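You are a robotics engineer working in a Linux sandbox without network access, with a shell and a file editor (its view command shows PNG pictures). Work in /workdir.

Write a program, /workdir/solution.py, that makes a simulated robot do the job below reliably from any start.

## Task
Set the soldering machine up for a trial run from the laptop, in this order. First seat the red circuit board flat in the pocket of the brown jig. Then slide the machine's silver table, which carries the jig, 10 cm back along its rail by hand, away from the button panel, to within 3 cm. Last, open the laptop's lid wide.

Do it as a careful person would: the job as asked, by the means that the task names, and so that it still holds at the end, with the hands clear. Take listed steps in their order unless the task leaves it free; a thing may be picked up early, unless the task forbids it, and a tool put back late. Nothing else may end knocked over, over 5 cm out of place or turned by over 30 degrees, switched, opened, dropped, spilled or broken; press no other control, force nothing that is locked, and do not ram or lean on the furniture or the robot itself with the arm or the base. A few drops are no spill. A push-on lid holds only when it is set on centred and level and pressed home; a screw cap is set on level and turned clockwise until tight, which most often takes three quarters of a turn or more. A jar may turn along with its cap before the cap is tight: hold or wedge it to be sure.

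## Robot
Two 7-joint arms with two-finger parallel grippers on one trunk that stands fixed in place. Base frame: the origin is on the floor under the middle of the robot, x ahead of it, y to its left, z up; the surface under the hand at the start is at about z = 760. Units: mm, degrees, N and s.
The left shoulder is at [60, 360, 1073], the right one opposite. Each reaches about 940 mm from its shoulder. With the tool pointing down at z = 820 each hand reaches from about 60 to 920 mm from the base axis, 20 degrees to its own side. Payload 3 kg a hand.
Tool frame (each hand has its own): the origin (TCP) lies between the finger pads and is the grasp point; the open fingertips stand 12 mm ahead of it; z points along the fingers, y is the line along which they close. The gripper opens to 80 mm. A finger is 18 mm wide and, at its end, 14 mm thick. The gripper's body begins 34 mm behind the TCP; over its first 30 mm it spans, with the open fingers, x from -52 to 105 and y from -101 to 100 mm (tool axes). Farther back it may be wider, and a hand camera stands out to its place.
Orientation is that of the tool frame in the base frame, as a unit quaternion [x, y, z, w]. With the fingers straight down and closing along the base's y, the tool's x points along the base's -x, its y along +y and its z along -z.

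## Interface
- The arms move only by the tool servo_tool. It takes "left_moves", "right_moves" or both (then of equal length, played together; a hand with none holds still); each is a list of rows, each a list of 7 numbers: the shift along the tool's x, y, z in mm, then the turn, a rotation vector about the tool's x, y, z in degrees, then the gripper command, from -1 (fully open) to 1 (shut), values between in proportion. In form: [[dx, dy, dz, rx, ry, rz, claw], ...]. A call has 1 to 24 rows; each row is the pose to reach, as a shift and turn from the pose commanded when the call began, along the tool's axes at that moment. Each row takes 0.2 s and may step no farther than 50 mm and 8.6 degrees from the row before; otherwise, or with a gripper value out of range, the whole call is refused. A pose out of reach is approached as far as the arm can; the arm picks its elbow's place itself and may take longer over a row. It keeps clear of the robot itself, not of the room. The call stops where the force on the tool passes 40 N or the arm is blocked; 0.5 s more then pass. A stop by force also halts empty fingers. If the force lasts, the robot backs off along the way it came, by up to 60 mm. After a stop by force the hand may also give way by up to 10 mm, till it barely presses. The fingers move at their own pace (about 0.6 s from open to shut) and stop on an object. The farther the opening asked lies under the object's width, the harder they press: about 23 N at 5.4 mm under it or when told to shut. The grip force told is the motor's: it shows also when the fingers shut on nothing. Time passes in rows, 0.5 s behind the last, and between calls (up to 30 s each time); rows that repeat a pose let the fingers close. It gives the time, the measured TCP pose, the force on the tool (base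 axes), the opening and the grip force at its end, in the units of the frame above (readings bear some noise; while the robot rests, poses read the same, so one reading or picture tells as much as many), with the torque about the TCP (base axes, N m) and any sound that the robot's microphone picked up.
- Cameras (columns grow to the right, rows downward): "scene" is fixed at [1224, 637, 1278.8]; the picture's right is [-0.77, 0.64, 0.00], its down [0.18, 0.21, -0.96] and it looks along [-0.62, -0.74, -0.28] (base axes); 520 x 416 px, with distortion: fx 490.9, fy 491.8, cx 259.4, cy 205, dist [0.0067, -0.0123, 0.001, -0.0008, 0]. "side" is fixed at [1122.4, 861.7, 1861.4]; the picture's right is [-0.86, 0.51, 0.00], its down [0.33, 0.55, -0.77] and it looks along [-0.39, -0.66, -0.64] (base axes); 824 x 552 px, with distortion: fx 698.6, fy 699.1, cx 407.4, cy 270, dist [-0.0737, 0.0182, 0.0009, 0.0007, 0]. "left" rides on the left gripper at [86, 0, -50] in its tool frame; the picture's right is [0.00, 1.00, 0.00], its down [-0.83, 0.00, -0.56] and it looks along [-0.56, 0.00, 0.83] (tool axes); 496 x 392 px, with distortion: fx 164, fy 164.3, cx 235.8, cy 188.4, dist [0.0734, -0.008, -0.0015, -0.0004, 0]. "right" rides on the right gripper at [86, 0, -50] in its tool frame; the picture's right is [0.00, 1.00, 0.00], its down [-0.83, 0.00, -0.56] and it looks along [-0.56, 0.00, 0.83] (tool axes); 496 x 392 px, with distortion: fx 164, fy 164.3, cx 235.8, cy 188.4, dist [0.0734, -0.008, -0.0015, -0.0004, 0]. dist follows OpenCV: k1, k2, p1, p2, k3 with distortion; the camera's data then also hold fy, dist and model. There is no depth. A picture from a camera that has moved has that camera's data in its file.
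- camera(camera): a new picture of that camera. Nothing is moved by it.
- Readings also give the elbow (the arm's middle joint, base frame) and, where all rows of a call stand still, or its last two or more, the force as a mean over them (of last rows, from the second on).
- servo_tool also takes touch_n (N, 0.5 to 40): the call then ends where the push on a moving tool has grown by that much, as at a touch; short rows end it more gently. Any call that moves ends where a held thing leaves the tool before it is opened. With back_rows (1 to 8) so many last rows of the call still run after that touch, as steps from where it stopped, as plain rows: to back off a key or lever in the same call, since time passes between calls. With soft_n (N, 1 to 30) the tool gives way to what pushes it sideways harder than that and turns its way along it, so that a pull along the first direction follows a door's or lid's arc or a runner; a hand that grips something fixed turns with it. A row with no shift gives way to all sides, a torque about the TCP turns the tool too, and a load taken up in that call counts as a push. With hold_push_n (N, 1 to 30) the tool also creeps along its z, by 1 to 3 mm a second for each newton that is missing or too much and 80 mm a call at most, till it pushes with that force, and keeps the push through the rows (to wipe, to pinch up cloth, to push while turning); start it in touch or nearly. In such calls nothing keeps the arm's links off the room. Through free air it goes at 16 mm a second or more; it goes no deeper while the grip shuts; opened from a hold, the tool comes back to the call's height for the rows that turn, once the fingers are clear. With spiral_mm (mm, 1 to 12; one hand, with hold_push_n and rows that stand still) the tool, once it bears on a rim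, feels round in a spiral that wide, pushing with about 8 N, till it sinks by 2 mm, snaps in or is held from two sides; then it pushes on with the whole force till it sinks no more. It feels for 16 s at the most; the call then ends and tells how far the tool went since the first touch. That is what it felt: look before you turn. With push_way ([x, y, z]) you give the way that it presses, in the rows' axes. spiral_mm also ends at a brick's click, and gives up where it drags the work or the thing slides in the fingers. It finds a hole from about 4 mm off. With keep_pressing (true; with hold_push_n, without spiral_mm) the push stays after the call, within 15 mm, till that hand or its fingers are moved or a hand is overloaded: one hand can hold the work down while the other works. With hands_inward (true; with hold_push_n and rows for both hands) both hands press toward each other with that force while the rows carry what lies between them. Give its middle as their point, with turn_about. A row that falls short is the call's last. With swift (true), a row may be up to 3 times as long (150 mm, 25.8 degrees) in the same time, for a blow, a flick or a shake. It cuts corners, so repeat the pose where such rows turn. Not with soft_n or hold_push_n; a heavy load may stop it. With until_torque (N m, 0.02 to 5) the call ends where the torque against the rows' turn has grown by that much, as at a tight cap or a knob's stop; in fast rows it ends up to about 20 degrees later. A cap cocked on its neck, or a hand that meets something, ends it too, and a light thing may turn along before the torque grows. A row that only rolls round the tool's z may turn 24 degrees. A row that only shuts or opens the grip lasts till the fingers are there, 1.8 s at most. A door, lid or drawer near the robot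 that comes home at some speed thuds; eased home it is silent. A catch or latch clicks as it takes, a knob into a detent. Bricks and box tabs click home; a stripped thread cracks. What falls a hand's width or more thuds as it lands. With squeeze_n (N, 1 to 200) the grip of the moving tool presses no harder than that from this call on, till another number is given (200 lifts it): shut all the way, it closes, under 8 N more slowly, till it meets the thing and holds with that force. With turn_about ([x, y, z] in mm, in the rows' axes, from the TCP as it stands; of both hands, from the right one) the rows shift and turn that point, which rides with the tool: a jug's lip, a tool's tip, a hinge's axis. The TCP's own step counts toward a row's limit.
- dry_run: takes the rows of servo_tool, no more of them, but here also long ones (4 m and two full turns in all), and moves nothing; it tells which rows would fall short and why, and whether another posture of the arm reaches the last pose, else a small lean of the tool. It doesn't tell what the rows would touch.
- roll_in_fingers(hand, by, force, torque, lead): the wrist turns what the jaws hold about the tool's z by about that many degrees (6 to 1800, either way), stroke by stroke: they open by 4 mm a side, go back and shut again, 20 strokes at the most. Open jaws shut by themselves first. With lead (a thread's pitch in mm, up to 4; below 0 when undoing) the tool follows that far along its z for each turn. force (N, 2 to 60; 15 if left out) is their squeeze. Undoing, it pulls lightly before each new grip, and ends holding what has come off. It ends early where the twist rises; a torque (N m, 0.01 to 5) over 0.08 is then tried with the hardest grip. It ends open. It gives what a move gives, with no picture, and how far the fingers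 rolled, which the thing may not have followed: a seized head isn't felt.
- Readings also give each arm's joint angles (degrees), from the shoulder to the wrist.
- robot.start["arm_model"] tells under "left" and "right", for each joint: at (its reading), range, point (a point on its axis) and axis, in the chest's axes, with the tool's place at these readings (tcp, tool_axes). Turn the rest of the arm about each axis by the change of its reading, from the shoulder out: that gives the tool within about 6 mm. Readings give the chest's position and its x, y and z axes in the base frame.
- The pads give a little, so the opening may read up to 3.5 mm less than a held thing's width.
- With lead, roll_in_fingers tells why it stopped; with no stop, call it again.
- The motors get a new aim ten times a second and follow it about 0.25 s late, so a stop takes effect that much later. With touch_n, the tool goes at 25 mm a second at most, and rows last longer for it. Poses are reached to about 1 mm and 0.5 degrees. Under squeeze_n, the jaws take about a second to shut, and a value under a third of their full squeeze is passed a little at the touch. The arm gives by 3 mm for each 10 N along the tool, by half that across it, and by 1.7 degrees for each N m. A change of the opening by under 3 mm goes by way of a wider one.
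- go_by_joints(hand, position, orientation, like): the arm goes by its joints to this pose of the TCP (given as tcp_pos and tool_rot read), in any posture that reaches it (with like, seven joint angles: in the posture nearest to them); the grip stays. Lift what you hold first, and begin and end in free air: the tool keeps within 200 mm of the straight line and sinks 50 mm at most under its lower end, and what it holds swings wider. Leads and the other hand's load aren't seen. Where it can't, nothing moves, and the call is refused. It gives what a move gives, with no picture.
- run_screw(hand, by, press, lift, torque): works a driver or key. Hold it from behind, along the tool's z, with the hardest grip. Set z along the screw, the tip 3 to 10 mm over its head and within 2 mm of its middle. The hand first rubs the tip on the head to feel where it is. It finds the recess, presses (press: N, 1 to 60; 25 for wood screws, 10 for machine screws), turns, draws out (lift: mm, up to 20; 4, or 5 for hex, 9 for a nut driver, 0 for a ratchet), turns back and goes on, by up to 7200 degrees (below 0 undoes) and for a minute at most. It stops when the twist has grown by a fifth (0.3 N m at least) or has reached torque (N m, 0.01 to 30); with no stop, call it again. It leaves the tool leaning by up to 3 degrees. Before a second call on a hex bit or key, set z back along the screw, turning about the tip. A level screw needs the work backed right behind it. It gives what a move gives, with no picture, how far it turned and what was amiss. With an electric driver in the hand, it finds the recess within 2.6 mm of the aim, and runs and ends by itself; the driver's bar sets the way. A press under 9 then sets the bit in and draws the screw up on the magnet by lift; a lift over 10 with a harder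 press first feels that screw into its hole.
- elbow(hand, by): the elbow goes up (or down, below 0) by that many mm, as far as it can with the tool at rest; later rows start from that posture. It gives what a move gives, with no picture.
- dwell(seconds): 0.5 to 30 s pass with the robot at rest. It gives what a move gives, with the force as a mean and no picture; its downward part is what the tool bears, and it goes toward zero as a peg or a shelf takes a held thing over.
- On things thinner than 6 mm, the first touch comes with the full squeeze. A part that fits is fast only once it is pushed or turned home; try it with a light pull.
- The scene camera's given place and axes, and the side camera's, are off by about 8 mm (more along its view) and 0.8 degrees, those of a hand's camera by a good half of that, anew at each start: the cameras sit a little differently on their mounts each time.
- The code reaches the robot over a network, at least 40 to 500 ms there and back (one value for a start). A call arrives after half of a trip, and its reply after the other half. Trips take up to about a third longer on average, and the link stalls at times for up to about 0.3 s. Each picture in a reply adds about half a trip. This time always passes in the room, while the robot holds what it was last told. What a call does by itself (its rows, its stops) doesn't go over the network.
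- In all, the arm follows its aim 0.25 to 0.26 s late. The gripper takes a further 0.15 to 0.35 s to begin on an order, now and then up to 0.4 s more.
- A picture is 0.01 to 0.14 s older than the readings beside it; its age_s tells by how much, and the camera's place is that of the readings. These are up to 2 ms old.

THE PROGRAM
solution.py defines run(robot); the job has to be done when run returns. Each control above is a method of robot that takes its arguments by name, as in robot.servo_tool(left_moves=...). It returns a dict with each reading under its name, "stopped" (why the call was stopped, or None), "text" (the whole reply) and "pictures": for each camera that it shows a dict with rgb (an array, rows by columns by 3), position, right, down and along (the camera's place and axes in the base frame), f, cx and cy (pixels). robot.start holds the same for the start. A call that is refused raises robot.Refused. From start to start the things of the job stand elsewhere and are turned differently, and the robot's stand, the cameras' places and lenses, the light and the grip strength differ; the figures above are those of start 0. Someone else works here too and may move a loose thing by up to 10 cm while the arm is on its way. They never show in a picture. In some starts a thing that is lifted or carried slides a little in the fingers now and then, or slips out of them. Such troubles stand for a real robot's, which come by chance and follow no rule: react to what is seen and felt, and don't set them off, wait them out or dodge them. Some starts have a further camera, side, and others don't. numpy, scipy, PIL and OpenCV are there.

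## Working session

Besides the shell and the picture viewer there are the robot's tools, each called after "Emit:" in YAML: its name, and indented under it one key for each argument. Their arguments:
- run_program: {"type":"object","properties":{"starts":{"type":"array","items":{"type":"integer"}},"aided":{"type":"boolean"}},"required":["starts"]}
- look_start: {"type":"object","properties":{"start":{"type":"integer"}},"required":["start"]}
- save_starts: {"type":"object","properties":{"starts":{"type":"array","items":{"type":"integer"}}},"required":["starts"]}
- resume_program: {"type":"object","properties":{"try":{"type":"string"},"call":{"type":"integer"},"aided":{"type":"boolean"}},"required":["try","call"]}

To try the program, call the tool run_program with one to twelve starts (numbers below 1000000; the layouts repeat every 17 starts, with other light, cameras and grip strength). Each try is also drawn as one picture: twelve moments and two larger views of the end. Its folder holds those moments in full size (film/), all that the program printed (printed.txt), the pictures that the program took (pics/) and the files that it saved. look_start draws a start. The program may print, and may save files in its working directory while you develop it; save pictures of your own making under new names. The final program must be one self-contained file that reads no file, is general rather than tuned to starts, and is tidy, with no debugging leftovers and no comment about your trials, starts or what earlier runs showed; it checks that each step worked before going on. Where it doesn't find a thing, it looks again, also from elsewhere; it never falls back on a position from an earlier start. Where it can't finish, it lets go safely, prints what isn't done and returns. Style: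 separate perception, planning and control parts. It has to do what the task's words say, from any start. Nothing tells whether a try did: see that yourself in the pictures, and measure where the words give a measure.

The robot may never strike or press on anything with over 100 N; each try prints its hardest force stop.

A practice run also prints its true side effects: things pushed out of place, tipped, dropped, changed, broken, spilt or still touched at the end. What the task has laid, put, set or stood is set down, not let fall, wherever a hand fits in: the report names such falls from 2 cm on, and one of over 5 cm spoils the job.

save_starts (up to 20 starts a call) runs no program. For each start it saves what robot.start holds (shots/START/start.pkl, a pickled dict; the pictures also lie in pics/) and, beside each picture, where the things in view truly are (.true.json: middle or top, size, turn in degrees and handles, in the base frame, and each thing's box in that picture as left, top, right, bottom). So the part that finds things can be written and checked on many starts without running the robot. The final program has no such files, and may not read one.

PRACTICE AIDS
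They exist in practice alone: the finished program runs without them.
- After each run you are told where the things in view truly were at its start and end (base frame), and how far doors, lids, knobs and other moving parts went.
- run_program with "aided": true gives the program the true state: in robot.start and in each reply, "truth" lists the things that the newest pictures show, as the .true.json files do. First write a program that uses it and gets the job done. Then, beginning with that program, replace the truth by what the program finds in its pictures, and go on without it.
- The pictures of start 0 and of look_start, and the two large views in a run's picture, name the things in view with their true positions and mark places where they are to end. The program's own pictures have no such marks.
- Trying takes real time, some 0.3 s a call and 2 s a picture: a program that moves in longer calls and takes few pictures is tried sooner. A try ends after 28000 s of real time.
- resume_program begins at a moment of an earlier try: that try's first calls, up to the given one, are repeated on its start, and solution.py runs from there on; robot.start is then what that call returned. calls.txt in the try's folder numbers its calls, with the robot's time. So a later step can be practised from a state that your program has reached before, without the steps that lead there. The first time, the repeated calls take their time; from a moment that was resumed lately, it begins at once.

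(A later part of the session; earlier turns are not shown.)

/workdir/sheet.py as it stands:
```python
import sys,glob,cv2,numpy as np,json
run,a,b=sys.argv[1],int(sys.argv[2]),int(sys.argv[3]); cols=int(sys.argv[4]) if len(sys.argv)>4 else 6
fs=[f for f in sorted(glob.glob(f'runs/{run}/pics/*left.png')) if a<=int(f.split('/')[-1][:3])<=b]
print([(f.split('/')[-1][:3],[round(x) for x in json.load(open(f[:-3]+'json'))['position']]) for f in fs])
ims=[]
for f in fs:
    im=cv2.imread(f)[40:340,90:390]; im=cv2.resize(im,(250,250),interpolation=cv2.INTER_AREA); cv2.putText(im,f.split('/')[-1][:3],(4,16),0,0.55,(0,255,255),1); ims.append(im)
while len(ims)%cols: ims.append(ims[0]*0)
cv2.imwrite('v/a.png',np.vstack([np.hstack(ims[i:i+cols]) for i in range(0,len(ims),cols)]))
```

View /workdir/v/b.png

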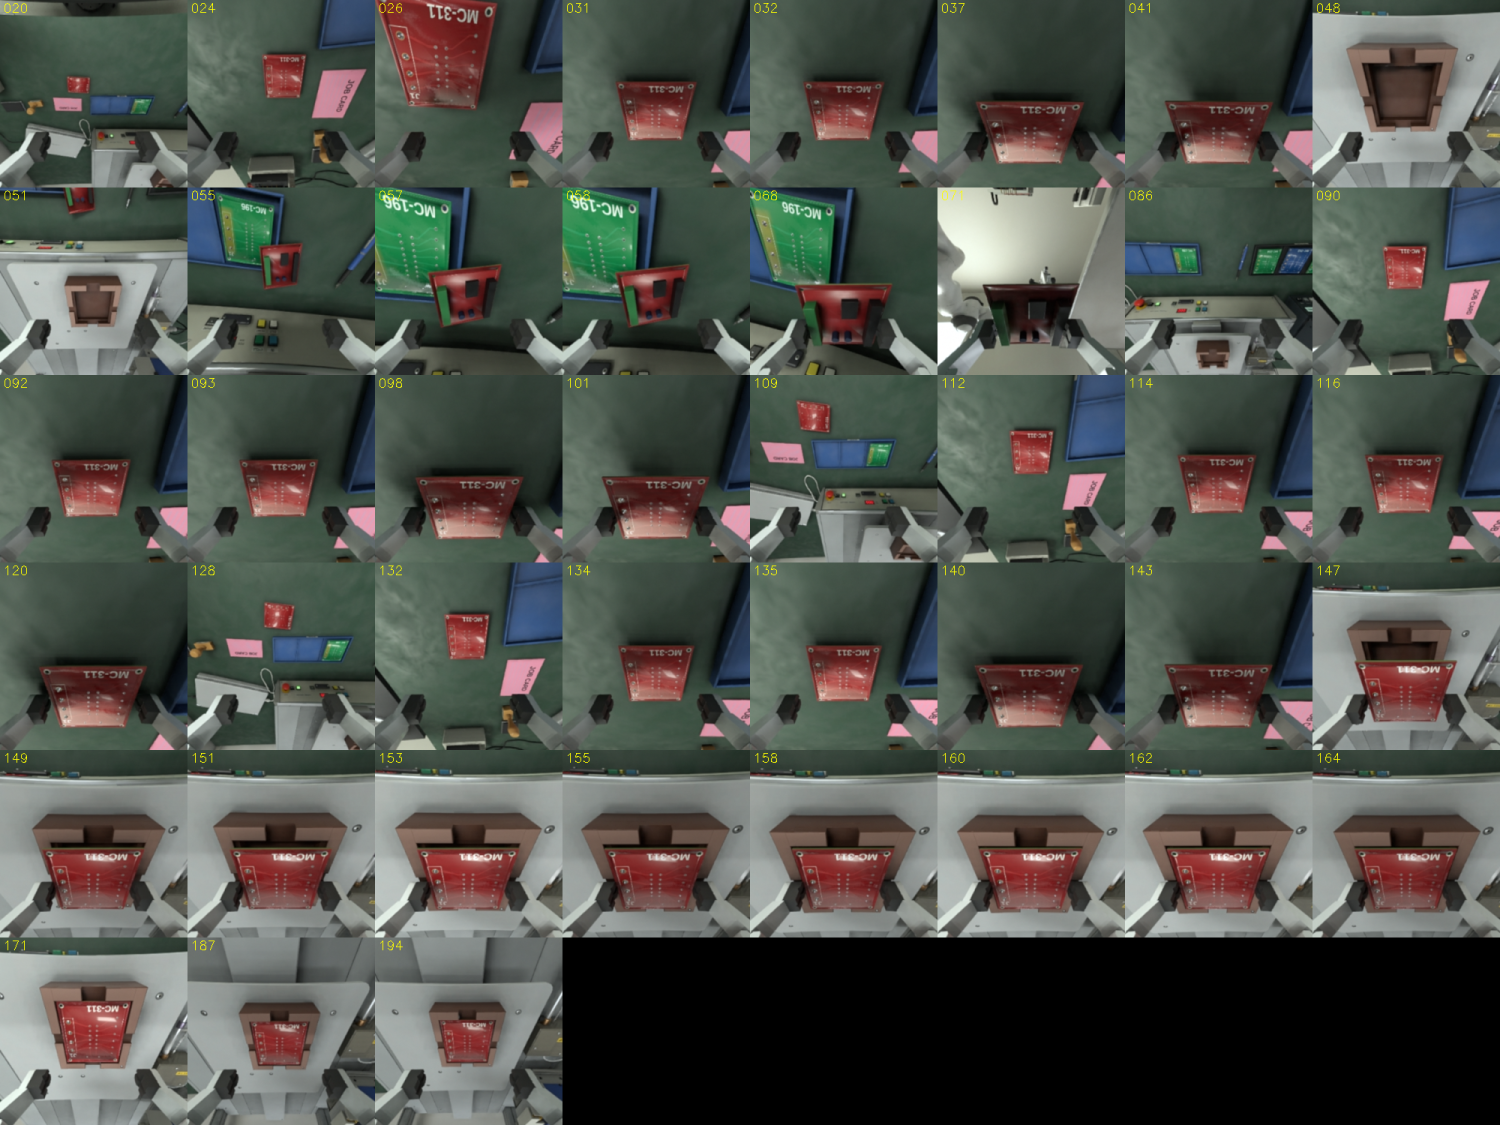

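View /workdir/v/c.png

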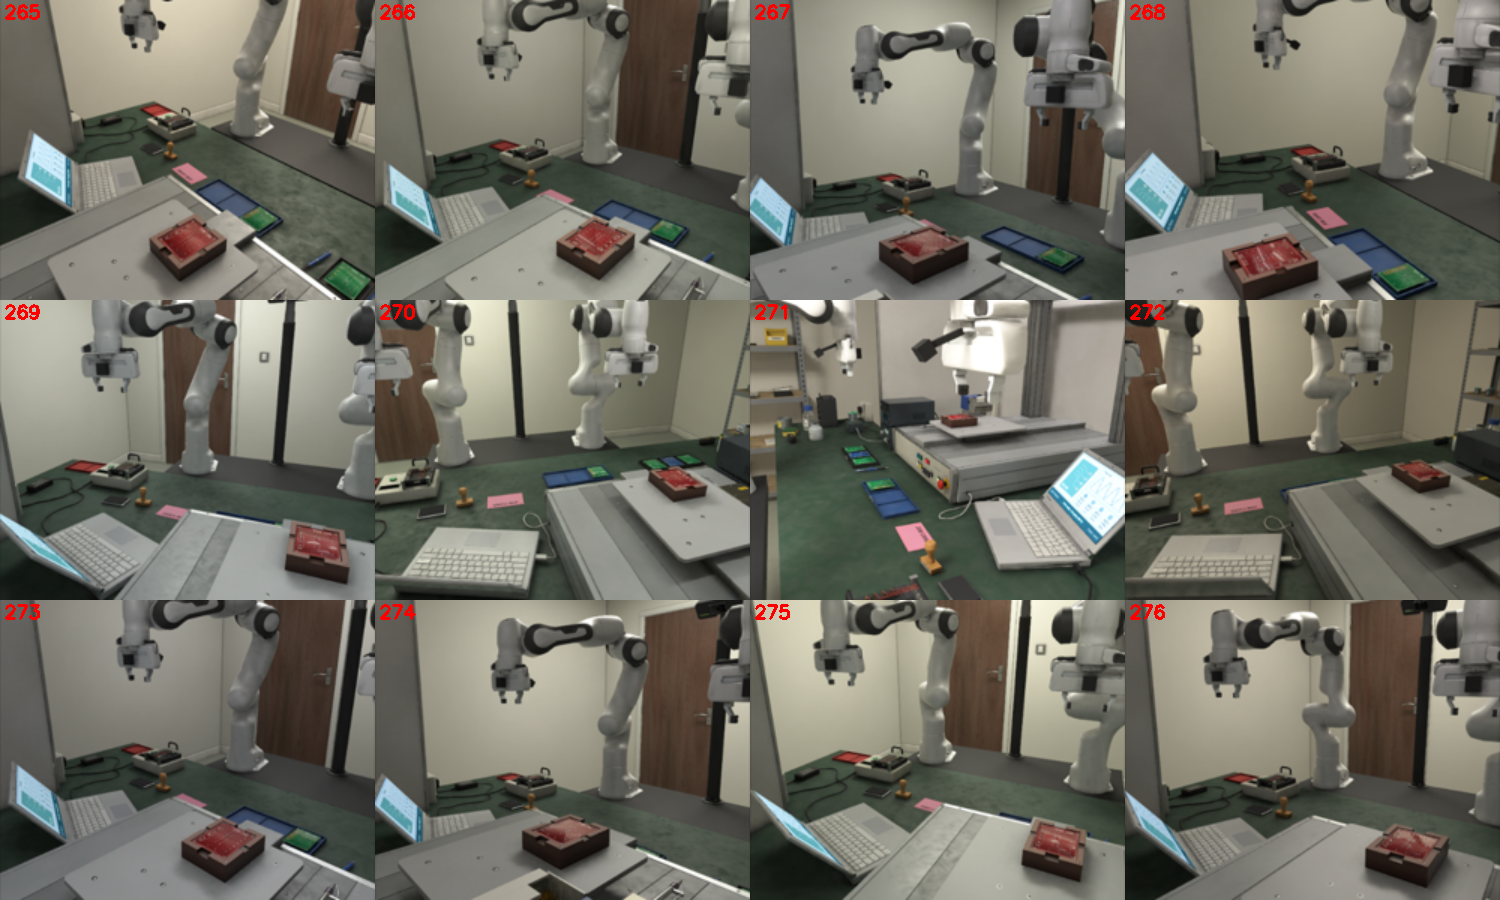

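```bash
cd /workdir && python3 sheet.py 050_start269 30 66 12 >/dev/null; cp v/a.png v/b.png; python3 sheet.py 050_start271 40 100 12 >/dev/null; python3 - <<'E'
import cv2,numpy as np
im=np.vstack([cv2.imread('/workdir/v/b.png'),cv2.imread('/workdir/v/a.png')]); cv2.imwrite('/workdir/v/c.png',cv2.resize(im,None,fx=0.55,fy=0.55,interpolation=cv2.INTER_AREA))
E
cmp solution.py final_v6.py && cmp solution.py runs/050_start276/solution.py && echo "final = tested"; grep -nE "open\(|pickle|truth|DBG|TODO" solution.py
```

```text
final = tested
```

View /workdir/v/c.png

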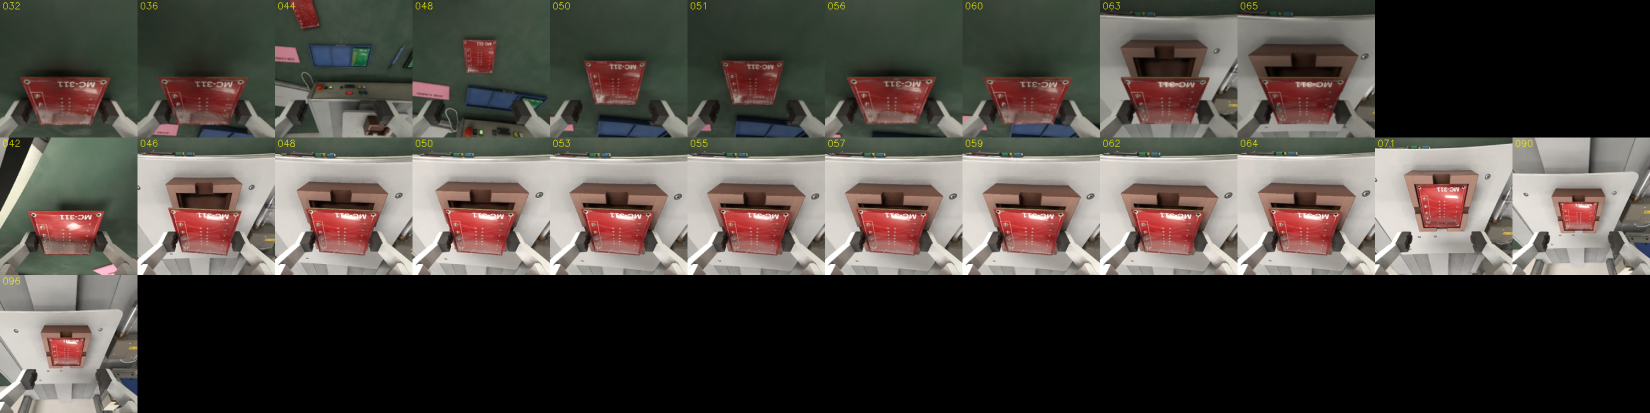

